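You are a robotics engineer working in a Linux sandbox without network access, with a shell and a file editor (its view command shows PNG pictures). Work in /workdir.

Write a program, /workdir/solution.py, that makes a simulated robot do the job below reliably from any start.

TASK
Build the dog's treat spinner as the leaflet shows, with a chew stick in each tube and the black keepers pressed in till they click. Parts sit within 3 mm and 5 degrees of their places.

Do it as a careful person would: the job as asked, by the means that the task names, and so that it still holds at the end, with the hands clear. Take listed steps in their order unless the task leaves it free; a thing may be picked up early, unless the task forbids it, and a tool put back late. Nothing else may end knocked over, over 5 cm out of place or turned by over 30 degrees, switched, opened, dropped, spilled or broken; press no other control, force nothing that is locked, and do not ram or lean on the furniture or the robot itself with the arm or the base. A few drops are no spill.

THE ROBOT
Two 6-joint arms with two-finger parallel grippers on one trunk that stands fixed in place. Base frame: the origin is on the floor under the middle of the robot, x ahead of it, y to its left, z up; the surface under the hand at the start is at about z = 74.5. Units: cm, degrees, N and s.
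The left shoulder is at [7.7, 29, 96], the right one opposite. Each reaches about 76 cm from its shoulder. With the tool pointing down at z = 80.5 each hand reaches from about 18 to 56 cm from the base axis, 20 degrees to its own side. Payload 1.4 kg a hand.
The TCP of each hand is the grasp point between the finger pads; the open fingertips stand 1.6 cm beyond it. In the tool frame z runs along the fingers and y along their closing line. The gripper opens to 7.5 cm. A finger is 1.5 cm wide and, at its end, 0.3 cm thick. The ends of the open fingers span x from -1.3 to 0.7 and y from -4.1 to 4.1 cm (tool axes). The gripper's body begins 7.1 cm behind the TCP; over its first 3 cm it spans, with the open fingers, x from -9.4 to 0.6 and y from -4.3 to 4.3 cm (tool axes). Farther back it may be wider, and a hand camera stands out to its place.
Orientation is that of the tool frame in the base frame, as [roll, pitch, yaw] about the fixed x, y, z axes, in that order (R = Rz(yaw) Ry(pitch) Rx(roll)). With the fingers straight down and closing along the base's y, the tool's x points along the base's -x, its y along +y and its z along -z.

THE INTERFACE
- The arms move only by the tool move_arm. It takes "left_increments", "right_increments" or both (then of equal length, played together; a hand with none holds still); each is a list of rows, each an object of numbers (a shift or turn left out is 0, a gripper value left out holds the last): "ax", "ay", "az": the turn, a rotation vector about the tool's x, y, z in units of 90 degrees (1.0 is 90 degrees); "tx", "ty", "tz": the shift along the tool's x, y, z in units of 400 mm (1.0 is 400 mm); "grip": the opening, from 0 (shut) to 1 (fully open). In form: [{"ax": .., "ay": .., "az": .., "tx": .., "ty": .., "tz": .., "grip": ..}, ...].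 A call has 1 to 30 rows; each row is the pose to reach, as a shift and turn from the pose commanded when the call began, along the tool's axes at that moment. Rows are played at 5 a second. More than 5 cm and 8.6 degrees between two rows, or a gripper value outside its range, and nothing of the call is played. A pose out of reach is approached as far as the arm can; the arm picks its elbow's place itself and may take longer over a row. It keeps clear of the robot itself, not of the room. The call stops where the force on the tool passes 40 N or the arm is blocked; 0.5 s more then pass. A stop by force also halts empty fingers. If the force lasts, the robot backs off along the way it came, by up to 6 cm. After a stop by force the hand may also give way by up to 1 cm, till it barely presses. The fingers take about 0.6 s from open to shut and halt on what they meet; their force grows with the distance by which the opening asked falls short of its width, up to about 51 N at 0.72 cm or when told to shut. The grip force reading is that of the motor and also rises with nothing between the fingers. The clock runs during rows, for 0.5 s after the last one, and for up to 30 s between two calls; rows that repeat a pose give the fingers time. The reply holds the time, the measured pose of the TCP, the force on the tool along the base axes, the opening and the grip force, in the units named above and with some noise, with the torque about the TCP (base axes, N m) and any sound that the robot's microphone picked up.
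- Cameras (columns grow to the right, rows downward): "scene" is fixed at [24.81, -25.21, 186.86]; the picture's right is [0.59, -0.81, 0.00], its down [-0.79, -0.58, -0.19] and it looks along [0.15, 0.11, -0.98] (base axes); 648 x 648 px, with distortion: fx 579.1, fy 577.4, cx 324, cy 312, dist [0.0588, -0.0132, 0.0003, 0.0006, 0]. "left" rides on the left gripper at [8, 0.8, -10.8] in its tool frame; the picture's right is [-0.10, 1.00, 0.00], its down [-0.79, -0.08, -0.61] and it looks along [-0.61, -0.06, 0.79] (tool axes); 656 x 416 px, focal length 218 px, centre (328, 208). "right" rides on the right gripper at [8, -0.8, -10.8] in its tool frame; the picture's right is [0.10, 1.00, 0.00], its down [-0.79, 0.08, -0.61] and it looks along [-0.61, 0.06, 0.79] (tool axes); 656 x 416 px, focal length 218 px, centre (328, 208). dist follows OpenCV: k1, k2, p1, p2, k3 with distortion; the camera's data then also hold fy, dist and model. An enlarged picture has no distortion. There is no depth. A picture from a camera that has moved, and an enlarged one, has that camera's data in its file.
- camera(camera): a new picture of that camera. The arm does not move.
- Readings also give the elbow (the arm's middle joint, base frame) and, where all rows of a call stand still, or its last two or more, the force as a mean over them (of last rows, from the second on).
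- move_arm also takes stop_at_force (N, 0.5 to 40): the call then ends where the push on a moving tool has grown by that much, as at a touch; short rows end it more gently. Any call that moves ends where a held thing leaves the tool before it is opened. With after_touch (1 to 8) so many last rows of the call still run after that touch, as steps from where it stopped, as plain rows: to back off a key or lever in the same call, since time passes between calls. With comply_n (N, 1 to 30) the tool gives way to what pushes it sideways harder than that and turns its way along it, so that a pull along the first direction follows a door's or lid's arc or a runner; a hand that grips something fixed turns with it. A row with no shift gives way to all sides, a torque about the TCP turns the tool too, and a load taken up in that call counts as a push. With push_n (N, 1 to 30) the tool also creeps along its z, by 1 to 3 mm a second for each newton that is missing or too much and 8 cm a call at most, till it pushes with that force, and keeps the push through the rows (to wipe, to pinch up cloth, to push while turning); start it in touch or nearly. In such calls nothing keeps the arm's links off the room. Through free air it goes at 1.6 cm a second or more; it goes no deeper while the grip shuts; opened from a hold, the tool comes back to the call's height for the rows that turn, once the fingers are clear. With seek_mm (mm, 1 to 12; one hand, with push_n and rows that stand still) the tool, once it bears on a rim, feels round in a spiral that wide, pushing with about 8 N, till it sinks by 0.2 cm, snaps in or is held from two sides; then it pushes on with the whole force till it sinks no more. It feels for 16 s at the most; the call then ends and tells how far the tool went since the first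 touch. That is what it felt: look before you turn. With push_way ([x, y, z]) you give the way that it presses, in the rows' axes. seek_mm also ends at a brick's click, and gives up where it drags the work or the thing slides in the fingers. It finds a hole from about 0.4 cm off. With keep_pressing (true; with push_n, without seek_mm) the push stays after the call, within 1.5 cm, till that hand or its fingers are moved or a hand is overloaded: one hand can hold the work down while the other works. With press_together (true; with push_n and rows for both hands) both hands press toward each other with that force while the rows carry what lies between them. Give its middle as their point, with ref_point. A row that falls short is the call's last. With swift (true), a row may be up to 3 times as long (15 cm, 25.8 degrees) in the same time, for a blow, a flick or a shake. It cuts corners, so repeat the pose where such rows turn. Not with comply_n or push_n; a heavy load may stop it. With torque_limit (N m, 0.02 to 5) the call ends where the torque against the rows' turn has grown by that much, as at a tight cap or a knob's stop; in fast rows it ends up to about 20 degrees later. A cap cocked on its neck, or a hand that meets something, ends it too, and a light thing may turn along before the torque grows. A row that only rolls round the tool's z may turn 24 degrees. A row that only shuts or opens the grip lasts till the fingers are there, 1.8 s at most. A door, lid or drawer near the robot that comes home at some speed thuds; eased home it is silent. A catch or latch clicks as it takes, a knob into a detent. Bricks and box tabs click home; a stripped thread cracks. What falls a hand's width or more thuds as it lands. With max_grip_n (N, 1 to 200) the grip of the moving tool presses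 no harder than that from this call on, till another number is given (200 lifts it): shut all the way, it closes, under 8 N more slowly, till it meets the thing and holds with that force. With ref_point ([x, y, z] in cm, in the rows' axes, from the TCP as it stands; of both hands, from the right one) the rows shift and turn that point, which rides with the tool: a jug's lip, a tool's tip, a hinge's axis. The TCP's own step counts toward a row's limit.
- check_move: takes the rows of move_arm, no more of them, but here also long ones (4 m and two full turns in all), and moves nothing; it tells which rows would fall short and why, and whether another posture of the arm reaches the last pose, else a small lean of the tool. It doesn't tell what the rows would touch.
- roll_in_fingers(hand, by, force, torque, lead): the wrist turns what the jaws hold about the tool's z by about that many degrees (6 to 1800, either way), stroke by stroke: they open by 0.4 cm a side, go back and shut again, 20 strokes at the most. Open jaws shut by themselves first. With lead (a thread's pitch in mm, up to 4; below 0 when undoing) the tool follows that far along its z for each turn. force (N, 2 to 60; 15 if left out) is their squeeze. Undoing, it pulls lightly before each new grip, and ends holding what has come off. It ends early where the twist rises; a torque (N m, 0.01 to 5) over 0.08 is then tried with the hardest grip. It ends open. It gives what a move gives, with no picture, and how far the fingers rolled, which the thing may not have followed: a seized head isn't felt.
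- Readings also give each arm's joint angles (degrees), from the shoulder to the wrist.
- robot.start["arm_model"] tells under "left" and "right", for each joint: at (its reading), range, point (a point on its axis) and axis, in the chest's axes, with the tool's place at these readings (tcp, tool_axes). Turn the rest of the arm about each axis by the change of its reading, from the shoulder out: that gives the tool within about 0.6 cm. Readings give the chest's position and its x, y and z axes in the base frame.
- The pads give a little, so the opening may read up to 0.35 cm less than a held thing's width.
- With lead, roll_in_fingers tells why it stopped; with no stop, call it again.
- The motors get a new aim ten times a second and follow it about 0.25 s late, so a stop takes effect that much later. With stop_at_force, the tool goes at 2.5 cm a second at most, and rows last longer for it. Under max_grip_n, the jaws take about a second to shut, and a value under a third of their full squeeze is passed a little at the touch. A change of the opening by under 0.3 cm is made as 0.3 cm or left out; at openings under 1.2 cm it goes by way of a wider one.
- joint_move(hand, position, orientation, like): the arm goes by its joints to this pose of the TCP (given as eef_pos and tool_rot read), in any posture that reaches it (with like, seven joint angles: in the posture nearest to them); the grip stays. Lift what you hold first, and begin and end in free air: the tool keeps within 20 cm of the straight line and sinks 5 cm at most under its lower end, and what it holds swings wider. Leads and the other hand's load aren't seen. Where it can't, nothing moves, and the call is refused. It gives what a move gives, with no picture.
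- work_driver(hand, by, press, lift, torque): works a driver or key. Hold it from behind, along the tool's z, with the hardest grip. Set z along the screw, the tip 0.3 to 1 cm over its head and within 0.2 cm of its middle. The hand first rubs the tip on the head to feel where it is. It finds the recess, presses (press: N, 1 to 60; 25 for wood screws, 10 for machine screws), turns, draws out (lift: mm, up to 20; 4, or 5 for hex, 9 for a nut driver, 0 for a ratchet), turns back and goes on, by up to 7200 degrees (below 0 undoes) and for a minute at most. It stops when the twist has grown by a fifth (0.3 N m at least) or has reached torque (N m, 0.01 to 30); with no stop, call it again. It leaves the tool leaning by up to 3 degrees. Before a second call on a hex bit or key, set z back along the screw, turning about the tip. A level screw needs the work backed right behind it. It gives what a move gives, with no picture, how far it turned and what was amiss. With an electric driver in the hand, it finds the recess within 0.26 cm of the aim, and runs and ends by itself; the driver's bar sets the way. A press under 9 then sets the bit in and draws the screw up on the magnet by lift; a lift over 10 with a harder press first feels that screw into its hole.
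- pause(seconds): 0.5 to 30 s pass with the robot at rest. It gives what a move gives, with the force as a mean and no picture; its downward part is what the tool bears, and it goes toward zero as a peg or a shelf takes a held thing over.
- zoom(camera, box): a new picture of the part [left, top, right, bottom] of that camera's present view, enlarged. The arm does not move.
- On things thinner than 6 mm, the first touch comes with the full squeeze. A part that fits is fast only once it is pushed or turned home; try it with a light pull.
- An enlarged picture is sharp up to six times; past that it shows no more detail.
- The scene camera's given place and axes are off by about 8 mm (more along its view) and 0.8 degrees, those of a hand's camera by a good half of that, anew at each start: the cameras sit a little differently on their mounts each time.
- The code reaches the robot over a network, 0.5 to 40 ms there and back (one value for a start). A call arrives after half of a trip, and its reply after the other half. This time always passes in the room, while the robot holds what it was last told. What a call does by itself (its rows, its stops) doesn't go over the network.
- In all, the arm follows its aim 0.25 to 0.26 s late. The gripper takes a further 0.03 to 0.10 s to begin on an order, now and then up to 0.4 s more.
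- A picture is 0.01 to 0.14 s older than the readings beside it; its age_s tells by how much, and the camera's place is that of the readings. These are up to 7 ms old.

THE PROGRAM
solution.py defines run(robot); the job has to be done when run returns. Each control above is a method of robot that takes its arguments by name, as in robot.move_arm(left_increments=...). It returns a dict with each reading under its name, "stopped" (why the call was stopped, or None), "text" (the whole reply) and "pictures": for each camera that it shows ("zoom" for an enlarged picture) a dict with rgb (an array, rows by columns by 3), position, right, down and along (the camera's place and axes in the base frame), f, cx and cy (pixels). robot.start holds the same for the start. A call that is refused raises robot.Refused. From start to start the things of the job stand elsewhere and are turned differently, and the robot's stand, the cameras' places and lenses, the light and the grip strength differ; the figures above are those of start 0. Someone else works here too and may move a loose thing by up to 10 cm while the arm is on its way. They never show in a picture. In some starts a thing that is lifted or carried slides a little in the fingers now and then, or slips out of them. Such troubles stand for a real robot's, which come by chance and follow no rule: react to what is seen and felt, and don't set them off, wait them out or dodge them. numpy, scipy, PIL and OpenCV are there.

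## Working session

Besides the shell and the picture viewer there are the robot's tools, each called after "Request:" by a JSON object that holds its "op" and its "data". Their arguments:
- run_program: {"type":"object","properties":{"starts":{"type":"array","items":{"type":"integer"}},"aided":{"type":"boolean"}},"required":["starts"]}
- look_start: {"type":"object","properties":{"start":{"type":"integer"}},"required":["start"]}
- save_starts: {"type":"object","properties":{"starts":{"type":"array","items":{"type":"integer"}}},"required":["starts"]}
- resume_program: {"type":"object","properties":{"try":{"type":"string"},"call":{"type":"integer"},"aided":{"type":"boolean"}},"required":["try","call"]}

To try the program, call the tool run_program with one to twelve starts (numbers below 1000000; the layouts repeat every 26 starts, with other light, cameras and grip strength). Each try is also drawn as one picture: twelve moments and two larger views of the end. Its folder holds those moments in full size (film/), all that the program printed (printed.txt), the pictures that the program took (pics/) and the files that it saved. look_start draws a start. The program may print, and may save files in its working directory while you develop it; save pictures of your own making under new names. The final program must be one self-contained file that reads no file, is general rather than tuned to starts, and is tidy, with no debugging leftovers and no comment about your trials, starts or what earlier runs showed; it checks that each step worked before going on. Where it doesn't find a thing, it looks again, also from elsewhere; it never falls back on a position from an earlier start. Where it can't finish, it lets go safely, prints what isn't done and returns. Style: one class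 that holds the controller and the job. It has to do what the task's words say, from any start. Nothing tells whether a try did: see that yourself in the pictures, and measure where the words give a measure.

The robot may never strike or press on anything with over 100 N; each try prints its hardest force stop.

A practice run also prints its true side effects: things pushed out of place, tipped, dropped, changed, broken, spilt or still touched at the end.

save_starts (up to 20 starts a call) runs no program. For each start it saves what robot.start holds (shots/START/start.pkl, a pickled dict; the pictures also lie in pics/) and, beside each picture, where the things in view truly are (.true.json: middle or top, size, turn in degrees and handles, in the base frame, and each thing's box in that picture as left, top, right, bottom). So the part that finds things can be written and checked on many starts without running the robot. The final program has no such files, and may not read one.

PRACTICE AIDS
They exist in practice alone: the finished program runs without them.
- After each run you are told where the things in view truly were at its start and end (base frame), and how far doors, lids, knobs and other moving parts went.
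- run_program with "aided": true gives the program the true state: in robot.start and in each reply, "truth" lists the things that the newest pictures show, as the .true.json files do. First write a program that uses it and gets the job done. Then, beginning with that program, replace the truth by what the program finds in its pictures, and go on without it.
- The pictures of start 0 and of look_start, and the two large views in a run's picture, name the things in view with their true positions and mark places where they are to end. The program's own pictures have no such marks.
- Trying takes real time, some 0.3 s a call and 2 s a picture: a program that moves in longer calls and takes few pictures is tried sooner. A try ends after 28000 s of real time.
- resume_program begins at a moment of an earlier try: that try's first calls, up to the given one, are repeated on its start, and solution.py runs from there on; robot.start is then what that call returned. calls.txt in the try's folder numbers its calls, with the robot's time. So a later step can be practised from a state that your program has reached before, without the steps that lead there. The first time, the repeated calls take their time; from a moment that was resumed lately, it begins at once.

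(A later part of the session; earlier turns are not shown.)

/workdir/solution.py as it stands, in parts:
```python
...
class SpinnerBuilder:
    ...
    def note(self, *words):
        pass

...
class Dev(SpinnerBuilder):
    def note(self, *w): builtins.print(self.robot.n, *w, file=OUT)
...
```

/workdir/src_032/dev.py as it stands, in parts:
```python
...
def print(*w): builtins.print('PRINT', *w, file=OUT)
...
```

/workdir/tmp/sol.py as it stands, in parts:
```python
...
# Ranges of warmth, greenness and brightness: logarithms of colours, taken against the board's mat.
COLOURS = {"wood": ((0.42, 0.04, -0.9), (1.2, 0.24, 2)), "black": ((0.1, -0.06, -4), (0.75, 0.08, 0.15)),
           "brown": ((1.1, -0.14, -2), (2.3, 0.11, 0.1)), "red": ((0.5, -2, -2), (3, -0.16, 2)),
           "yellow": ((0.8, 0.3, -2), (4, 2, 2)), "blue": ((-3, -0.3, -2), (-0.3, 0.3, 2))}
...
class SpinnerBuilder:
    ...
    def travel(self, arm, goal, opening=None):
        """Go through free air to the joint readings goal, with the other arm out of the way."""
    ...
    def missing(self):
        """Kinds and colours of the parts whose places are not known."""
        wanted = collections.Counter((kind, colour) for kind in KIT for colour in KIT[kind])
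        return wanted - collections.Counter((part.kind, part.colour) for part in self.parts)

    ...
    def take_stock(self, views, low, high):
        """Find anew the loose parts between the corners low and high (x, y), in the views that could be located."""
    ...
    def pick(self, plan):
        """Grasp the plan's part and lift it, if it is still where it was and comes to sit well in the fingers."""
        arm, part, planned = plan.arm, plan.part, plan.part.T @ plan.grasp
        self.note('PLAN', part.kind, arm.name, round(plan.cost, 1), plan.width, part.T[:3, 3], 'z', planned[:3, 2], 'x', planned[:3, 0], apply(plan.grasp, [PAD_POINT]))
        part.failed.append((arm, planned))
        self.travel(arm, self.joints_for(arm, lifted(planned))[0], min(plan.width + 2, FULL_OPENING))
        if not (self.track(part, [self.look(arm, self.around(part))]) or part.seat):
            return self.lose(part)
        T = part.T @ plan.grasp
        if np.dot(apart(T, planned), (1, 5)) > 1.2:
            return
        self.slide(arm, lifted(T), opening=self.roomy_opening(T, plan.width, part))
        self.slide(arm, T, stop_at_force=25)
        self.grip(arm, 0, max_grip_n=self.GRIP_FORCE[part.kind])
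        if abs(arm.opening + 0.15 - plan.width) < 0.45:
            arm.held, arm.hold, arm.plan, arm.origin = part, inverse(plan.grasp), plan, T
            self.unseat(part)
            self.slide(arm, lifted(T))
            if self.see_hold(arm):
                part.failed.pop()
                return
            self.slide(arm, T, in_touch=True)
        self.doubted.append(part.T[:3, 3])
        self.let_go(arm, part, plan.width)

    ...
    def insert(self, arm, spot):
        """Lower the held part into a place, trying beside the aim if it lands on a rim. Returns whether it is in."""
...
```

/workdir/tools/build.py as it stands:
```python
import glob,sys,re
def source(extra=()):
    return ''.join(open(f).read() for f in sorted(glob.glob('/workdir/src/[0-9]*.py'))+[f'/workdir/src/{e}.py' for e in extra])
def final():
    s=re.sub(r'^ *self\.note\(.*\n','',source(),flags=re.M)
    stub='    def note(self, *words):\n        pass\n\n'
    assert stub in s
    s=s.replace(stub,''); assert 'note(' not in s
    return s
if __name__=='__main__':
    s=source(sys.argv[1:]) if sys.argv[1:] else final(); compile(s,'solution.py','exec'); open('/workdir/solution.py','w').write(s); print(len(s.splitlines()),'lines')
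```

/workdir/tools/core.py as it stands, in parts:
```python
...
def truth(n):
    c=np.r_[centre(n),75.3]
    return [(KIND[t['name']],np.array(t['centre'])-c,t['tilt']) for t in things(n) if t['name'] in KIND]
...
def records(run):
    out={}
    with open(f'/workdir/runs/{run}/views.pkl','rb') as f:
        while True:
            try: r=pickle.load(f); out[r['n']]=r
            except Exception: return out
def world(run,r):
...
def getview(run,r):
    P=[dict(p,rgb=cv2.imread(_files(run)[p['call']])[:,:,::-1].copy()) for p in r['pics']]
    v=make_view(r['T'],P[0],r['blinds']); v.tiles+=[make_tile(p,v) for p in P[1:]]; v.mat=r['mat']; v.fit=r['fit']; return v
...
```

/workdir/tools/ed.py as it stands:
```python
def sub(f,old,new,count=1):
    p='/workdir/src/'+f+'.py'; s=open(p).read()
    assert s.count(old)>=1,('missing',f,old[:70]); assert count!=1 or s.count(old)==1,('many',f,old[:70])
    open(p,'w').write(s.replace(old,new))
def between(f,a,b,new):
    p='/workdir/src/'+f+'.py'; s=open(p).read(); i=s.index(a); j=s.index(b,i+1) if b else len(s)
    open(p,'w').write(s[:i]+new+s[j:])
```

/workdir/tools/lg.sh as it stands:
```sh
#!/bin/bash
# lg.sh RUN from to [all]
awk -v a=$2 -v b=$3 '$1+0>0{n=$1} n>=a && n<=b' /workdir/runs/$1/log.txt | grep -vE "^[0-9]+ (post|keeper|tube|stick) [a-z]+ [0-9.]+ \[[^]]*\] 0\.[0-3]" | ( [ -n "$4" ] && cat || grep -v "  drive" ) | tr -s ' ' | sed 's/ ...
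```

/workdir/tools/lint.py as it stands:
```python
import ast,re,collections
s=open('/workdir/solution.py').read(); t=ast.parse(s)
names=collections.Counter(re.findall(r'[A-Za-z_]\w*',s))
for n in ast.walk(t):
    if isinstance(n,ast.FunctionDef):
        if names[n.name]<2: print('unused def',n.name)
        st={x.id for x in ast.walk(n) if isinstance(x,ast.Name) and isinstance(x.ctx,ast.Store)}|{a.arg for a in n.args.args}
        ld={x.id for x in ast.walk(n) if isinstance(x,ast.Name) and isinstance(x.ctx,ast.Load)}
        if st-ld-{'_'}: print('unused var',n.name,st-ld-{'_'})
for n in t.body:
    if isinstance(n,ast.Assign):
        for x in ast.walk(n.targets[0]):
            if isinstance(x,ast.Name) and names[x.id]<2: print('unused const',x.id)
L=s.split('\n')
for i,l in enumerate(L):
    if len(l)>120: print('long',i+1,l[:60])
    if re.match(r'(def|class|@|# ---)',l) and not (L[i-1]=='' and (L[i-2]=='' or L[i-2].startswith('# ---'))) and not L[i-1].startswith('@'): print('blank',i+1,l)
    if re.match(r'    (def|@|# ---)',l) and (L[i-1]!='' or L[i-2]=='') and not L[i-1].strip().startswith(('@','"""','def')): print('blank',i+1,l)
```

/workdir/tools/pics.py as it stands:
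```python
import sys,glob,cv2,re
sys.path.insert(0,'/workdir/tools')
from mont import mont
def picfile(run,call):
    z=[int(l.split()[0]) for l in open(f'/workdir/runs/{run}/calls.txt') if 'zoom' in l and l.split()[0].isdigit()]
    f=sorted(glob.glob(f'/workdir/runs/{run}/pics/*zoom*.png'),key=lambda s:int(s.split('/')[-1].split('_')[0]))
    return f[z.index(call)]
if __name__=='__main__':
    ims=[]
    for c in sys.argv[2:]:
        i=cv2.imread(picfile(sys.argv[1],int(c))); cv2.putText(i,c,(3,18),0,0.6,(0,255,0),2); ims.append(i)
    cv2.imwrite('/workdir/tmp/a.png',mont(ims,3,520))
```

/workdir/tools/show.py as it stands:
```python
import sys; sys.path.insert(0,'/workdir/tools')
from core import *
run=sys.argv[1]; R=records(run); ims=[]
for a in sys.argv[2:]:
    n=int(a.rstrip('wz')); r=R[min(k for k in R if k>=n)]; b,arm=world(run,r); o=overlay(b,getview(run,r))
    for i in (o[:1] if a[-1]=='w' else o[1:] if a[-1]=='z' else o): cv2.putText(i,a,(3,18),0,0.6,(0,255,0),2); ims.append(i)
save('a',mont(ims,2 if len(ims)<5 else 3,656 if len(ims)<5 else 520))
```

```bash
cd /workdir && cp -r src src_034 && python3 - <<'E'
import sys; sys.path.insert(0,'tools')
from ed import *
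sub('35_spot','"wood": ((0.42, 0.04, -0.9)','"wood": ((0.27, 0.04, -0.9)')
sub('80_act','''        part.failed.append((arm, planned))
        self.travel(''','''        part.failed.append((arm, planned))
        self.attempts.append((plan, part.T))
        self.travel(''')
sub('80_act','''                part.failed.pop()
                return''','''                del part.failed[-1], self.attempts[-1]
                return''')
E
grep -n "attempts" src/*.py; bash tools/lg.sh 034_start2026 225 345 | cut -c1-170
```

```text
src/40_robot.py:16:        self.parts, self.doubted, self.attempts = [], [], []
src/70_plan.py:97:            spot.cost += 2 * max(sum(likeness(T, spot.T) for _, T in self.attempts) - 1, 0)
src/70_plan.py:110:        for plan, _ in self.attempts:
src/80_act.py:45:        self.attempts.append((plan, part.T))
src/80_act.py:60:                del part.failed[-1], self.attempts[-1]
src/80_act.py:89:            self.attempts.append((arm.plan, (spot or part).T))
src/90_job.py:12:                self.attempts.clear()
225 track post 0.93 [-0.04 -0.02 0.05 -0.41 0.3 0.01]
228 grip 0 3.94 49.6 F [-0.3 0.1 0.9]
231 hold [0.87 0.9] 0.9 [-0.04 -0. 0.19 0.37 -0.01 -0.07]
231 put True [0.01 3.06 6.8] [0. 0. 1.] tool z [-0.01 -0.94 -0.34]
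235 hold [0.91 0.93] 0.52 [-0.02 -0.06 0.03 0.29 -0.23 0.61]
235 hold [0.91 0.93] 0.87 [0.07 -0.02 0.32 0.22 3.01 0.18]
235 hold [0.91 0.93] 0.87 [0.07 -0.02 0.32 0.22 3.01 0.18]
235 hold [0.91 0.93] 0.87 [0.07 -0.02 0.32 0.22 3.01 0.18]
240 grip 6.04 6.02 0.1 F [-0.3 0.8 0.8]
243 track post 0.88 [0.16 0.16 -0.04 -2.27 0.97 0.23]
243 PLAN post left 9.4 4.0 [-14.54 6.81 0.9] z [-0.17 -0.3 -0.94] x [0.47 0.81 -0.34] [[0. 0. 3.]]
246 track post 0.93 [-0.01 0.01 -0. -0.09 0.18 -0.09]
249 grip 0 3.91 49.6 F [0.7 -1. 0.4]
252 hold [0.86 0.89] 0.74 [0.05 0.05 0.02 -0.23 -1.14 -0.36]
252 put True [-0.01 3.07 6.8] [0. 0. 1.] tool z [0.01 -0.95 -0.32]
256 hold [0.88 0.91] 0.69 [-0.06 0.01 0.01 0.12 -0.16 -0.15]
260 hold [0.9 0.93] 0.65 [-0. 0. 0.03 0.06 -0.32 -0.07]
262 sink 1.15 0 [0.03 -0.09 1.53] [-3.2 0.1 0.9]
263 sink 1.53 4 [-0.02 0.05 1.41] [-1.8 -0.9 3.1]
264 sink 1.15 0 [-0.04 -0.16 1.53] [1.1 -0.3 0.3]
265 sink 1.48 0 [0.02 -0.1 1.6] [2.4 0.2 -1.]
270 hold [0.88 0.94] 0.66 [-0.01 0. -0. 0.26 0. -0.12]
272 sink 1.15 0 [-0.01 -0.15 1.46] [2.8 1.9 0.8]
273 sink 0.72 0 [-0.07 -0.16 1.34] [-5.5 1.9 4.1]
274 sink 1.34 4 [-0.01 0.37 0.12] [-3.2 -1.8 -0.2]
275 sink 0.72 0 [-0.03 0.15 0.33] [-4. -0.1 0.7]
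276 sink 0.28 0 [-0.06 0.12 0.23] [-3.3 -0.1 -0.1]
277 sink -0.15 0 [-0.11 -0.04 -0.03] [-4.8 0.2 0.5]
280 hold [0.88 0.92] 0.92 [0.09 -0.07 0.16 -0.08 2.11 0.84]
280 in [0.03 0.18 0.02 -2.19 -0.24 -0.19]
281 grip 6.01 6.01 0.1 F [2.3 0.5 0.2]
287 track post 0.9 [0.02 -0.01 0.03 0.02 -0.22 0.34]
287 INSPECT post True [0.94 0.97] [0.02 -0.01 0.03 0.02 -0.22 0.34]
328 track tube 0.9 [-0.05 -0.04 -0.02 0.41 -0.41 0.09]
328 track tube 0.91 [-0.03 0. -0.02 0.16 0.16 0.04]
328 track tube 0.9 [0.02 -0.02 -0.08 0.62 -0.2 -0.63]
328 track keeper 0.72 [-0.04 0.01 -0.05 0.2 -0.54 -0.03]
328 track keeper 0.75 [-0.02 0.01 -0.01 -0.06 0.11 1.33]
328 track keeper 0.53 [-0.06 -0.02 -0.09 0.21 -0.53 -0.58]
328 track keeper 0.51 [-0.05 -0.02 -0.11 0.77 -2.56 -0.67]
PRINT The keeper is not where it was.
328 track stick 0.91 [-0.02 0.03 -0.02 0.62 0.22 -0.06]
328 track stick 0.95 [-0.02 0.02 -0.02 0.42 0.23 -0.1]
328 track stick 0.95 [-0.06 0.05 -0.04 0.37 0.03 -0.08]
328 post wood [-4.6 25. 2.4] 0.0 [-4.06 24.95 1.69] [-0.39 0.92 -0.01]
328 post wood [-12.6 23.4 0.8] 0.08 [-12.52 23.08 0.23] [-0. 1. 0.02]
328 post wood [-4.6 31.4 2.4] 0.03 [-4.01 31.45 1.64] [-0.44 0.9 0.05]
328 post wood [-4.6 33.4 2.4] 0.0 [-4.03 33.26 1.69] [0.44 0.9 -0.02]
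328 post wood [-4.6 27. 2.4] 0.07 [-4.1 26.43 1.42] [0.12 0.99 0.11]
328 post wood [-4.6 22.6 3.2] 0.02 [-4.25 22.25 2.08] [-0.14 0.97 -0.21]
328 post wood [-19.4 -48.2 5.6] 0.37 [-19.74 -49.96 5.23] [-0.96 0.13 0.25]
328 post wood [-12.6 25.4 0.8] 0.05 [-12.52 25.53 0.29] [-0. 1. -0.01]
328 post wood [-19.4 10.2 5.6] 0.26 [-19.87 10.29 6.22] [-0.99 -0.16 0.02]
328 post wood [-19. 7.8 0.8] 0.0 [-18.93 7.77 0.03] [0.68 0.73 -0.03]
328 post wood [-4.6 29. 2.4] 0.0 [-4.02 30.19 1.62] [-0.45 0.9 0.01]
328 post wood [-19. 4.2 0.8] 0.13 [-19.13 4.51 0.34] [0.54 0.84 0.04]
328 post wood [-19. 22.6 0.] 0.04 [-19.06 23.11 -0.57] [-0.08 1. 0.02]
328 keeper black [-13.4 43. 1.6] 0.09 [-13.47 43.25 0.42] [-0.05 0.01 -1.]
328 keeper black [-16.6 28.2 0.] 0.18 [-17.2 27.56 0.66] [-0.79 -0.61 -0.12]
328 keeper black [-16.2 28.6 0.8] 0.0 [-16.13 28.16 -0.21] [-0.98 -0.19 -0.06]
328 keeper black [-3.4 42.6 2.4] 0.18 [-3.12 42.3 0.91] [0.1 0.78 -0.61]
328 keeper black [-12.2 -31.8 0.] 0.14 [-12.2 -31.87 0.47] [-0.62 -0. 0.79]
328 keeper black [-19. 35.8 0.] 0.05 [-18.92 35.93 -0.51] [-0.39 0. 0.92]
328 keeper black [-19.8 36.2 0.] 0.37 [-19.53 35.93 0.08] [-0.03 1. 0.02]
328 keeper black [-4.2 17.8 0.] 0.0 [-3.8 17.92 -0.55] [-0.2 -0.2 0.96]
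328 keeper black [-3.8 17.4 0.] 0.0 [-4.1 17.32 -0.47] [0.38 0.92 -0.11]
328 keeper black [-12.2 -31.8 0.] 0.14 [-12.29 -31.92 0.48] [0.55 0.82 0.14]
328 keeper black [-9.8 29.4 0.8] 0.09 [-9.73 29.41 0.6] [-0.99 0.1 -0.12]
328 keeper black [-12.2 -24.6 0.] 0.14 [-12.12 -24.47 -0.45] [-0.43 0.13 0.89]
328 keeper black [-15.8 26.6 1.6] 0.0 [-15.99 27.46 -0.15] [-0.96 0.26 -0.1]
328 post wood [-3.4 -9.9 15.2] 0.24 [-2.45 -10.25 15.41] [-0.97 -0.05 0.23]
328 post wood [-1. 2.5 13.6] 0.13 [-0.84 2.49 13.77] [0.3 0.93 -0.23]
328 post wood [-1. -2.3 15.2] 0.16 [-1.39 -2.57 15.06] [-0.99 -0.12 0.06]
328 post wood [-2.2 -4.3 15.2] 0.21 [-2.09 -4.14 14.87] [-1. -0.02 0.07]
328 post wood [-3.4 -7.9 15.2] 0.27 [-2.62 -7.8 15.53] [-0.99 0.13 -0.02]
328 post wood [-3.8 0.9 15.2] 0.11 [-3.33 0.07 14.34] [-0.22 0.97 0.04]
328 post wood [-3.4 -2.3 15.2] 0.17 [-3.36 -2.56 14.92] [0.56 0.81 -0.15]
328 post wood [-1.4 -7.5 15.2] 0.24 [-2.01 -8.22 15.02] [-0.99 -0.04 0.15]
328 post wood [-4.2 -4.3 18.4] 0.11 [-3.22 -4.49 18.09] [-0.98 -0.13 0.15]
328 post wood [-3.8 -11.9 17.6] 0.22 [-3.6 -12.05 17.63] [0.59 0.81 -0.05]
328 post wood [-3.8 2.9 15.2] 0.13 [-3.57 2.58 15.58] [-0.28 0.84 -0.46]
328 post wood [-0.2 -4.3 14.4] 0.11 [-0.26 -4.06 13.51] [0.53 0.85 0.02]
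328 post wood [-1.4 -9.9 13.6] 0.05 [-1.94 -9.93 14.43] [-0.97 -0.14 0.22]
328 keeper black [-1.8 2.5 17.6] 0.08 [-1.93 2.7 16.88] [-0.98 0.02 0.2]
328 keeper black [-1.8 -1.9 17.6] 0.07 [-2. -2.24 17.57] [-0.98 0.21 -0.01]
328 keeper black [-2.6 -2.7 14.4] 0.07 [-2.47 -2.47 14.58] [-0.79 0.01 0.61]
328 keeper black [1. 0.1 12.8] 0.06 [1.11 1.87 12.04] [-0.12 -0.07 0.99]
328 keeper black [-3.4 -9.9 16.8] 0.09 [-2.87 -9.77 15.67] [-0.99 -0.02 -0.11]
328 keeper black [0.2 -2.7 14.4] 0.08 [0.78 -2.86 12.82] [-1. -0. 0.03]
328 keeper black [-1. 0.1 16.] 0.08 [-1.09 0.11 14.96] [-0.1 0.06 0.99]
328 keeper black [-2.2 2.9 16.8] 0.08 [-2.59 2.56 17.27] [0.03 0.02 -1.]
328 keeper black [-0.6 -2.7 14.4] 0.02 [-0.09 -3.14 12.79] [0.16 0.09 -0.98]
328 keeper black [-2.2 -9.5 15.2] 0.11 [-2.25 -9.65 15.22] [-0.46 0.08 0.88]
328 keeper black [-3.8 1.7 20.] 0.08 [-3.64 1.9 19.74] [-0.97 -0.23 0.12]
328 keeper black [-3.4 -4.3 15.2] 0.09 [-2.71 -4.49 14.89] [-0.98 0.15 -0.14]
328 keeper black [-4.2 -0.3 19.2] 0.11 [-3.76 -0.31 20.1] [-0.03 0.04 1.]
338 post wood [-15.1 32.2 2.4] 0.74 [-15.11 32.31 2.37] [0.21 0.98 -0.01]
338 keeper black [-16.3 29. 0.8] 0.82 [-16.34 28.98 0.85] [-0.03 1. -0.]
338 keeper black [-4.3 41.8 2.4] 0.21 [-3.47 42.04 1.11] [0.12 -0.26 -0.96]
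338 keeper black [-3.5 41.4 2.4] 0.26 [-3.78 41.82 0.69] [0.26 -0.95 -0.19]
338 keeper black [-19.5 36.2 0.8] 0.0 [-19.49 36.4 0.41] [-0.96 0.22 -0.19]
338 keeper black [-13.9 41.8 2.4] 0.25 [-13.85 42.23 2.73] [-0.91 -0.33 -0.25]
338 keeper black [-19.1 35.8 0.] 0.26 [-18.86 35.52 1.01] [-0.59 0.21 0.78]
338 keeper black [-22.7 38.2 5.6] 0.17 [-22.62 37.69 4.93] [-0.29 0.96 0.01]
338 keeper black [-4.3 39.8 4.] 0.24 [-3.67 40.32 4.8] [-0.64 -0.43 0.64]
338 keeper black [-5.5 40.2 4.8] 0.24 [-4.76 39.97 5.11] [-0.95 -0.12 -0.29]
338 keeper black [-22.3 38.6 5.6] 0.1 [-22.14 38.17 5.32] [-0.6 0.2 0.78]
338 keeper black [-18.7 37.8 0.] 0.28 [-18.76 36.93 0.92] [-0.54 0. 0.84]
338 keeper black [-17.5 35.4 2.4] 0.28 [-17.88 35.54 3.05] [-1. 0.05 -0.04]
338 keeper black [-22.3 40.6 5.6] 0.19 [-22.55 40.25 5.37] [-0.11 -0.23 0.97]
338 keeper black [-5.1 37. 2.4] 0.09 [-5.21 36.97 3.41] [-0.54 0.05 0.84]
338 PLAN post left 15.0 4.0 [-15.11 32.31 2.37] z [0.76 -0.2 -0.62] x [-0.64 -0.11 -0.76] [[0. 0.4 -2.]]
341 track post 0.86 [0.03 0.02 0. 0.38 0.43 0.21]
344 grip 0 3.91 50.0 F [0.5 -0.1 0.]
```

```bash
cd /workdir && python3 tools/show.py 034_start2026 331 334 ; grep -n "SURVEY_LINES" src/*.py; bash tools/lg.sh 034_start2026 0 130 | cut -c1-150 | grep -v "sink\|hold" | head -120
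```

```text
src/40_robot.py:7:    SURVEY_LINES = (-4, 7, -13, -1, 14, -9)
src/60_find.py:126:        x, views = self.SURVEY_LINES[self.surveys], []
src/90_job.py:89:        elif astray and self.surveys == len(self.SURVEY_LINES):
src/90_job.py:97:        elif self.missing() and self.surveys < (2 if at_hand else len(self.SURVEY_LINES)):
42 post wood [4. 29.8 0.8] 0.93 [4.13 29.5 0.88] [0. 1. -0.]
42 post wood [5.2 40.2 0.8] 0.87 [5.43 40.22 0.93] [-0. 1. -0.]
42 post wood [-11.2 5.8 6.4] 0.95 [-11.43 5.7 6.1] [-0. -0. 1.]
42 post wood [-12.4 23.8 0.8] 0.08 [-12.52 23.1 0.24] [0.02 1. 0.01]
42 post wood [-4. 25.8 2.4] 0.0 [-3.88 26.06 1.54] [-0.15 0.98 0.14]
42 post wood [-12.4 25.8 0.8] 0.28 [-12.55 25.6 0.31] [-0.06 0.99 -0.14]
42 post wood [-18. 51. 4.8] 0.32 [-18.56 51.05 5.32] [-0.21 -0.42 -0.88]
42 post wood [-20. -45.4 0.8] 0.0 [-20.53 -45.63 1.07] [-0.92 -0.37 -0.16]
42 post wood [-4. 33. 2.4] 0.21 [-4.17 32.61 2.53] [-0.04 1. -0.06]
42 post wood [-4. 28.2 2.4] 0.18 [-4.09 27.55 2.05] [-0.04 1. 0.03]
42 post wood [-4. 23. 0.8] 0.03 [-3.98 23.21 1.44] [0.1 0.98 0.16]
42 post wood [-12. -57.8 5.6] 0.18 [-12.03 -58.64 5.98] [0.17 0.03 -0.98]
42 post wood [-4. 31. 2.4] 0.0 [-3.89 31.38 2.75] [-0.09 0.95 0.28]
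42 post wood [-20. -43. 0.8] 0.0 [-20.75 -42.74 1.01] [-0.9 -0.29 0.33]
42 post wood [-12.4 21.8 0.8] 0.0 [-12.51 22.32 0.34] [0.03 0.98 -0.21]
42 post wood [-9.2 -57. 8.8] 0.14 [-10.13 -58.04 9.32] [0.01 -0.21 -0.98]
42 tube red [-4.8 -31.4 4.8] 0.89 [-4.72 -31.29 4.9] [0. -0.01 1.]
42 tube yellow [-13.2 -13. 4.8] 0.9 [-13.12 -13.04 4.72] [-0. -0. 1.]
42 tube blue [4. -35.4 4.8] 0.86 [4.16 -35.48 4.94] [0.01 -0.01 1.]
42 keeper black [-13.6 43.4 0.] 0.86 [-13.38 43.22 0.45] [-0.05 0.01 -1.]
42 keeper black [-16.4 29. 0.8] 0.68 [-16.31 29. 0.91] [0.01 1. 0.03]
42 keeper black [-3.2 41.8 0.] 0.75 [-2.97 42.33 0.7] [-0.24 -0.97 0.1]
42 keeper black [-16.8 28.2 0.] 0.17 [-17.22 27.64 0.7] [-0.29 -0.69 -0.67]
42 keeper black [-16. 27. 1.6] 0.27 [-15.78 27.6 2.06] [-0.11 0.95 -0.29]
42 keeper black [-9.6 29.8 0.] 0.18 [-9.77 30.08 -0.07] [-0.38 0.17 0.91]
42 keeper black [-10.8 -4.2 0.] 0.0 [-10.95 -4.45 -0.12] [-0.08 0.32 0.94]
42 keeper black [-19.6 36.2 0.8] 0.42 [-19.53 35.92 0.09] [-0.01 1. -0.03]
42 keeper black [-9.6 29.4 0.8] 0.09 [-9.54 29.5 0.29] [-0.97 0.01 0.23]
42 keeper black [-11.6 -24.6 2.4] 0.29 [-11.26 -24.88 2.53] [-0.58 0.09 0.81]
42 keeper black [-14.8 27. 4.] 0.42 [-15.12 27.89 2.05] [-0.57 0.24 0.79]
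42 keeper black [-12. -24.2 2.4] 0.13 [-12.07 -23.58 2.08] [-0.52 0.85 0.03]
42 keeper black [-10.8 -1.8 0.] 0.1 [-10.57 -1.61 -0.24] [-0.51 0.23 0.83]
42 keeper black [-19.2 35.8 0.] 0.28 [-19. 35.63 0.13] [-0.2 0.29 0.93]
42 keeper black [-12. -17. 0.8] 0.16 [-12.01 -17.25 0.32] [-0.09 0.08 0.99]
42 stick brown [-12.4 -27.8 4.8] 0.92 [-12.53 -28.04 4.89] [-0.01 -0.02 1.]
42 stick brown [-12.4 -35. 4.8] 0.86 [-12.53 -35.1 4.86] [-0.01 -0.03 1.]
42 stick brown [-12.4 -21. 4.8] 0.94 [-12.46 -21.06 4.99] [0.01 -0.01 1.]
83 track post 0.93 [0.02 -0.01 -0.04 -0.1 0.14 -0.01]
83 track post 0.78 [0.01 0. -0.05 -0.2 -0.31 0.04]
83 track tube 0.92 [0.05 0.01 -0.06 0.1 0.43 0.43]
83 track tube 0.91 [0.08 -0.01 -0.09 -0.01 0.33 -0.09]
83 track keeper 0.62 [0.02 0.01 -0.13 -0.52 1.14 -0.45]
83 post wood [20.2 -13.8 0.8] 0.3 [19.75 -13.36 1.01] [-0.45 0.89 0.02]
83 post wood [18.2 -9.4 4.] 0.3 [18.78 -11.15 2.95] [-0.94 -0.27 -0.2]
83 post wood [18.2 -11.8 4.] 0.2 [18.07 -11.8 3.56] [-0.96 -0.27 -0.01]
83 post wood [20.2 -11.4 0.8] 0.08 [20. -11.18 0.73] [-0.93 -0.36 0.07]
83 post wood [19. -3. 0.8] 0.18 [18.87 -2.96 0.74] [0.47 0.87 0.18]
83 post wood [19. -1. 0.8] 0.0 [19.03 -0.97 0.33] [0.45 0.88 0.19]
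83 post wood [19. 1. 0.8] 0.0 [19.22 0.58 0.17] [0.59 0.79 0.17]
83 post wood [20.6 -17. 0.8] 0.1 [19.91 -17.21 0.82] [-0.93 0.37 -0.06]
83 post wood [20.2 -9. 0.8] 0.0 [20.1 -9.44 0.57] [-0.93 -0.35 0.13]
83 post wood [-3.8 26.2 2.4] 0.04 [-3.94 26.45 1.89] [0.07 0.97 0.24]
83 post wood [18.2 -13.8 4.] 0.25 [18.45 -13.96 3.44] [-0.96 -0.19 0.23]
83 post wood [18.6 -5.4 1.6] 0.19 [18.91 -5.09 0.95] [0.67 0.72 0.16]
83 post wood [20.6 -19.4 0.8] 0.0 [19.96 -19.39 0.7] [-0.91 0.35 -0.2]
83 keeper black [-4.2 17.8 0.] 0.2 [-3.71 18.37 0.04] [-0.34 0.92 0.18]
83 keeper black [-2.6 41.8 2.4] 0.3 [-3.78 41.8 0.63] [0.23 -0.96 -0.14]
83 keeper black [-3.8 18.2 0.8] 0.0 [-3.68 18.47 0.3] [0.25 0.95 0.18]
83 keeper black [-9.8 3.8 1.6] 0.24 [-9.87 3.6 1.66] [-0.43 0.02 0.9]
83 keeper black [-9.8 -3. 4.] 0.29 [-9.65 -2.64 3.74] [0.08 0.82 0.57]
83 keeper black [-10.2 -24.6 4.8] 0.19 [-10.49 -24.51 4.78] [-0.12 0.08 0.99]
83 keeper black [-9.8 30.2 0.8] 0.18 [-9.72 30.41 1.12] [-0.06 0.9 -0.42]
83 keeper black [-2.2 40.2 3.2] 0.22 [-2.56 40.68 2.53] [0.25 0.07 -0.97]
83 keeper black [-9.4 29.8 0.] 0.06 [-9.33 29.77 0.25] [-0.11 0.03 0.99]
83 keeper black [-1.8 39.8 1.6] 0.08 [-1.6 40.39 1.13] [0.65 0.69 -0.33]
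83 keeper black [3. 37. 0.8] 0.09 [2.84 37.17 0.99] [0.05 1. 0.02]
83 keeper black [-10.2 28.2 0.] 0.03 [-10.62 28.59 0.32] [0.01 0.85 0.52]
83 keeper black [23.4 -9.8 0.] 0.17 [23.3 -9.65 0.28] [-0.05 -0.47 0.88]
83 PLAN post right 7.9 1.8 [-11.43 5.7 6.1] z [0.18 0.47 -0.87] x [-0.3 -0.81 -0.5] [[-1. 0. 0.]]
87 track post 0.88 [0.02 0.05 0.05 -0.32 0.08 -0.64]
90 grip 0 1.72 50.4 F [1.3 -0.1 1.4]
93 put True [-0.01 -9.31 6.8] [0. 0. 1.] tool z [0.51 0. -0.86]
108 in [0.06 -0.04 0.04 0.02 -0.19 0.29]
109 grip 3.8200000000000003 3.82 0.0 F [0.9 1.2 -0.6]
114 track post 0.88 [0.06 -0.02 -0.03 -0.3 -0.32 0.52]
114 INSPECT post True [0.89 0.92] [0.06 -0.02 -0.03 -0.3 -0.32 0.52]
114 PLAN post left 26.2 4.0 [5.44 40.23 0.88] z [0.64 0.01 -0.76] x [-0.76 -0.02 -0.64] [[0. 0.4 0.]]
118 track post 0.9 [-0.06 -0. 0.01 0.26 -0.18 0.04]
121 grip 0 3.9 49.8 F [-2.4 -1. 0.6]
124 put False [-14.5 7. 0.9] [-0.5 -0.87 0.] tool z [-0.32 -0.56 -0.77]
```

View /workdir/tmp/a.png

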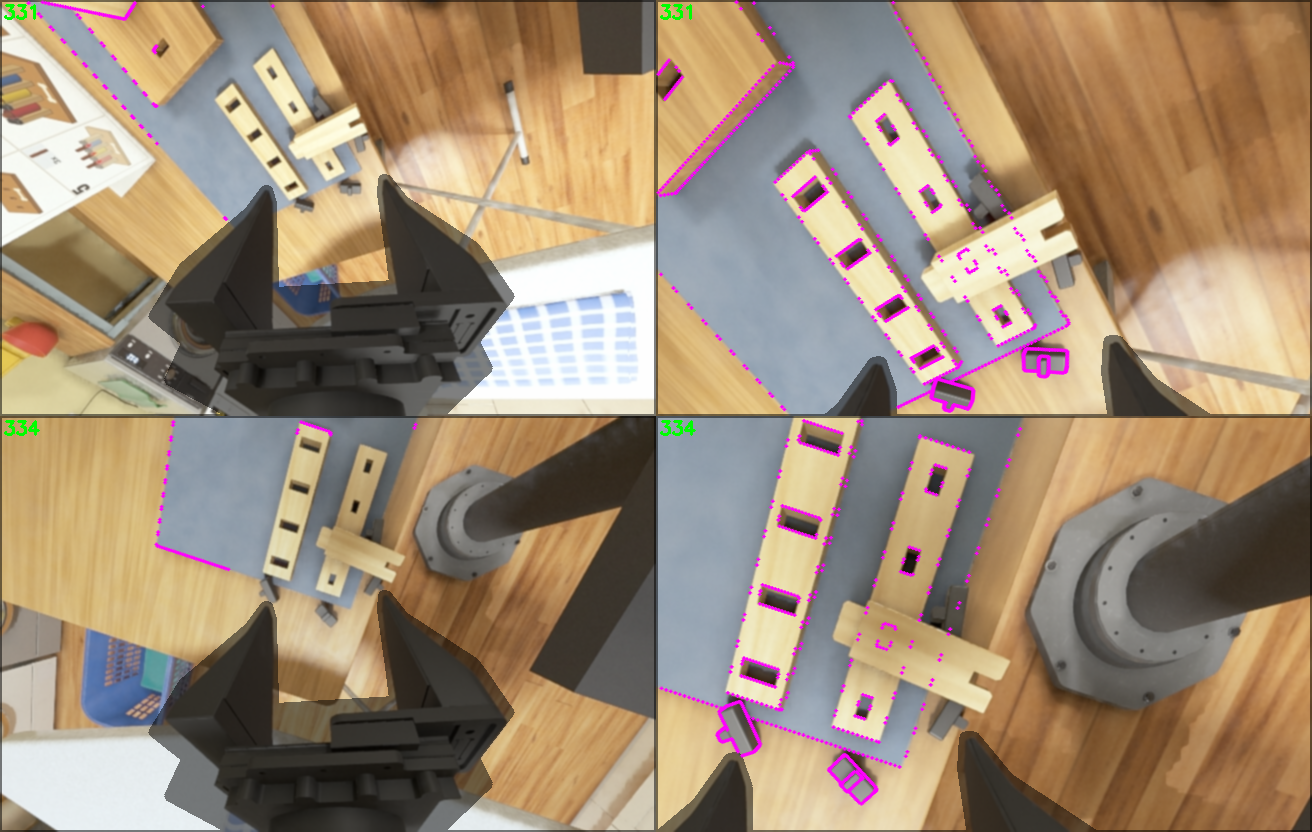

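```bash
cd /workdir && cat > tmp/c4.py <<'E'
import sys; sys.path.insert(0,'/workdir/tools')
from core import *
import sol
def go(run,lo,hi,x,verbose=True):
    R=records(run); ks=[k for k in sorted(R) if lo<=k<=hi][-10:]
    b,arm=world(run,R[ks[-1]]); b.parts=[p for p in b.parts if p.seat]
    views=[getview(run,R[k]) for k in ks]
    if verbose: b.note=lambda *w: print(*w) if w[0]=='post' else None
    b.take_stock(views,(x-17,-60),(x+22,58))
    print(run,'missing',dict(b.missing()),[(p.kind[0],round(p.merit,2)) for p in b.parts if not p.seat])
go('034_start2026',0,42,-4)
go('034_start2026',290,328,-13)
E
python3 tmp/c4.py
```

```text
post wood [ 5.2 40.2  0.8] 0.93 [ 5.43 40.22  0.93] [-0.  1. -0.]
post wood [ 4.  29.8  0.8] 0.93 [ 4.13 29.5   0.88] [ 0.  1. -0.]
post wood [-11.2   5.8   6.4] 0.95 [-11.43   5.7    6.1 ] [-0. -0.  1.]
post wood [-12.4  23.8   0.8] 0.13 [-12.55  25.73   0.16] [0.04 1.   0.05]
post wood [-15.2  32.6   2.4] 0.91 [-15.12  32.3    2.35] [ 0.22  0.98 -0.01]
034_start2026 missing {} [('p', np.float64(0.93)), ('p', np.float64(0.93)), ('p', np.float64(0.95)), ('p', np.float64(0.91)), ('t', np.float64(0.89)), ('t', np.float64(0.9)), ('t', np.float64(0.86)), ('k', np.float64(0.86)), ('k', np.float64(0.84)), ('k', np.float64(0.76)), ('k', np.float64(0.8)), ('s', np.float64(0.93)), ('s', np.float64(0.88)), ('s', np.float64(0.94))]
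post wood [-12.6  23.4   0.8] 0.08 [-12.52  23.07   0.2 ] [-0.01  1.    0.01]
post wood [-15.   32.2   2.4] 0.9 [-15.12  32.33   2.38] [ 0.21  0.98 -0.  ]
034_start2026 missing {('keeper', 'black'): 1} [('p', np.float64(0.9)), ('t', np.float64(0.9)), ('t', np.float64(0.91)), ('t', np.float64(0.89)), ('k', np.float64(0.74)), ('k', np.float64(0.76)), ('k', np.float64(0.77)), ('s', np.float64(0.97)), ('s', np.float64(0.95)), ('s', np.float64(0.93))]
```

```bash
cd /workdir && cat > tmp/c5.py <<'E'
import sys; sys.path.insert(0,'/workdir/tools')
from core import *
import sol
lo=float(sys.argv[1]); sol.COLOURS['wood']=((lo,0.04,-0.9),(1.2,0.24,2))
for run in sys.argv[2:]:
    try:
        R=records(run)
        first=[int(l.split()[0]) for l in open(f'/workdir/runs/{run}/printed.txt') if ' post wood' in l][:1]
        if not first: first=[int(l.split()[0]) for l in open(f'/workdir/runs/{run}/log.txt') if ' post wood' in l][:1]
        ks=[k for k in sorted(R) if k<=first[0]][-10:]
        ks=[k for k in sorted(R) if k<=first[0] and abs(R[k]['T'][2,3]-39)<6 and len(R[k]['pics'])>1][-10:] if 0 else ks
        b,arm=world(run,R[ks[-1]]); b.parts=[]
        K=[k for k in sorted(R) if k<=first[0]]
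        ks=[k for k in K if R[k]['arm']=='left'][-5:]+[k for k in K if R[k]['arm']=='right'][-5:]
        views=[getview(run,R[k]) for k in ks]
        b.take_stock(views,(-21,-60),(18,58))
        T=truth(int(run.split('start')[1])%26)
        err=max(min(np.linalg.norm(p.T[:3,3]-c) for k,c,_ in T if k==p.kind) for p in b.parts)
        print(run,'missing',dict(b.missing()),'posts',sorted(round(float(p.merit),2) for p in b.parts if p.kind=='post'),'err',round(err,1),flush=True)
    except Exception as e: print(run,'ERR',repr(e),flush=True)
E
L=$(ls -d runs/02[4-9]*/views.pkl runs/03*/views.pkl | cut -d/ -f2); (python3 tmp/c5.py 0.42 $L > tmp/s42.txt &  python3 tmp/c5.py 0.2 $L > tmp/s20.txt; wait); paste -d'|' tmp/s42.txt <(cut -d' ' -f2- tmp/s20.txt)
```

```text
Still running in the background as job /tmp/bash_jobs.1000/e787d069e468 (pid 6966).
```

```bash
cd /workdir && sed 's/missing //g; s/posts //g' /tmp/bash_jobs.1000/e787d069e468/stdout
```

```text
024_start105 {} [0.86, 0.91, 0.92, 0.93] err 0.1|{} [0.86, 0.91, 0.92, 0.93] err 0.1
024_start106 {} [0.81, 0.82, 0.89, 0.91] err 0.3|{} [0.81, 0.82, 0.89, 0.91] err 0.3
024_start107 {} [0.79, 0.8, 0.85, 0.9] err 0.2|{} [0.79, 0.8, 0.85, 0.9] err 0.2
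024_start108 {} [0.77, 0.84, 0.86, 0.86] err 0.2|{} [0.77, 0.84, 0.86, 0.86] err 0.2
024_start109 {} [0.8, 0.86, 0.93, 0.94] err 0.2|{} [0.8, 0.86, 0.93, 0.94] err 0.2
025_start104 {} [0.73, 0.87, 0.88, 0.88] err 0.2|{} [0.73, 0.87, 0.88, 0.88] err 0.2
025_start110 {} [0.9, 0.9, 0.9, 0.93] err 0.2|{} [0.9, 0.9, 0.9, 0.93] err 0.2
025_start111 {} [0.74, 0.9, 0.94, 0.95] err 0.1|{} [0.74, 0.9, 0.94, 0.95] err 0.1
025_start112 {} [0.86, 0.9, 0.91, 0.93] err 0.3|{} [0.86, 0.9, 0.91, 0.93] err 0.3
|{('post', 'wood'): 1, ('keeper', 'black'): 1} [0.88, 0.88, 0.91] err 0.3
|{} [0.81, 0.85, 0.88, 0.93] err 0.2
|{} [0.9, 0.9, 0.92, 0.95] err 0.2
|{} [0.89, 0.92, 0.93, 0.94] err 0.4
|{} [0.92, 0.92, 0.95, 0.96] err 0.1
|{} [0.88, 0.88, 0.9, 0.93] err 0.2
|{} [0.91, 0.91, 0.91, 0.94] err 0.3
|{} [0.88, 0.88, 0.89, 0.93] err 0.3
|{} [0.86, 0.89, 0.92, 0.93] err 0.2
|{} [0.83, 0.84, 0.85, 0.91] err 0.3
|{} [0.73, 0.91, 0.92, 0.93] err 0.3
|{} [0.89, 0.91, 0.93, 0.93] err 0.3
|{('keeper', 'black'): 1} [0.81, 0.85, 0.88, 0.93] err 0.2
|{} [0.85, 0.93, 0.94, 0.97] err 0.5
|{} [0.88, 0.89, 0.93, 0.95] err 1.1
|{} [0.87, 0.91, 0.91, 0.93] err 0.2
|{} [0.85, 0.92, 0.94, 0.96] err 0.2
|{('keeper', 'black'): 1} [0.91, 0.94, 0.95, 0.96] err 0.3
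|{} [0.74, 0.94, 0.95, 0.95] err 0.2
|{} [0.77, 0.87, 0.9, 0.93] err 0.3
|{('keeper', 'black'): 1} [0.82, 0.86, 0.88, 0.91] err 0.3
|{} [0.85, 0.89, 0.89, 0.89] err 0.2
|{} [0.72, 0.85, 0.9, 0.93] err 0.3
|{('keeper', 'black'): 1} [0.78, 0.82, 0.88, 0.93] err 0.2
|{} [0.9, 0.91, 0.92, 0.96] err 0.2
|{} [0.86, 0.88, 0.91, 0.95] err 0.3
|{} [0.86, 0.88, 0.94, 0.97] err 0.2
|{} [0.84, 0.86, 0.88, 0.92] err 0.2
|{} [0.89, 0.9, 0.94, 0.95] err 0.3
|{} [0.91, 0.93, 0.93, 0.95] err 0.5
|{} [0.85, 0.86, 0.88, 0.9] err 1.0
```

```bash
cd /workdir && grep -v "missing {} .* err 0.[0-5]" tmp/s20.txt; L=$(grep -v "missing {} .* err 0.[0-5]" tmp/s20.txt | cut -d' ' -f1); python3 tmp/c5.py 0.42 $L
```

```text
025_start113 missing {('post', 'wood'): 1, ('keeper', 'black'): 1} posts [0.88, 0.88, 0.91] err 0.3
028_start122 missing {('keeper', 'black'): 1} posts [0.81, 0.85, 0.88, 0.93] err 0.2
028_start125 missing {} posts [0.88, 0.89, 0.93, 0.95] err 1.1
029_start128 missing {('keeper', 'black'): 1} posts [0.91, 0.94, 0.95, 0.96] err 0.3
029_start131 missing {('keeper', 'black'): 1} posts [0.82, 0.86, 0.88, 0.91] err 0.3
032_start2007 missing {('keeper', 'black'): 1} posts [0.78, 0.82, 0.88, 0.93] err 0.2
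034_start2049 missing {} posts [0.85, 0.86, 0.88, 0.9] err 1.0
025_start113 missing {('post', 'wood'): 1, ('keeper', 'black'): 1} posts [0.88, 0.88, 0.91] err 0.3
028_start122 missing {('keeper', 'black'): 1} posts [0.81, 0.85, 0.88, 0.93] err 0.2
028_start125 missing {} posts [0.88, 0.89, 0.93, 0.95] err 1.1
029_start128 missing {('keeper', 'black'): 1} posts [0.91, 0.94, 0.95, 0.96] err 0.3
029_start131 missing {('keeper', 'black'): 1} posts [0.82, 0.86, 0.88, 0.91] err 0.3
032_start2007 missing {('keeper', 'black'): 1} posts [0.74, 0.82, 0.88, 0.93] err 0.2
034_start2049 missing {} posts [0.85, 0.86, 0.88, 0.9] err 1.0
```

```bash
cd /workdir && sed -i 's/"wood": ((0.27, 0.04/"wood": ((0.2, 0.04/' src/35_spot.py && python3 tools/build.py && python3 tools/lint.py; wc solution.py; grep -c "note(" solution.py
```

```text
2017 lines
unused def run
unused def __init__
  2017  13359 106327 solution.py
0
```

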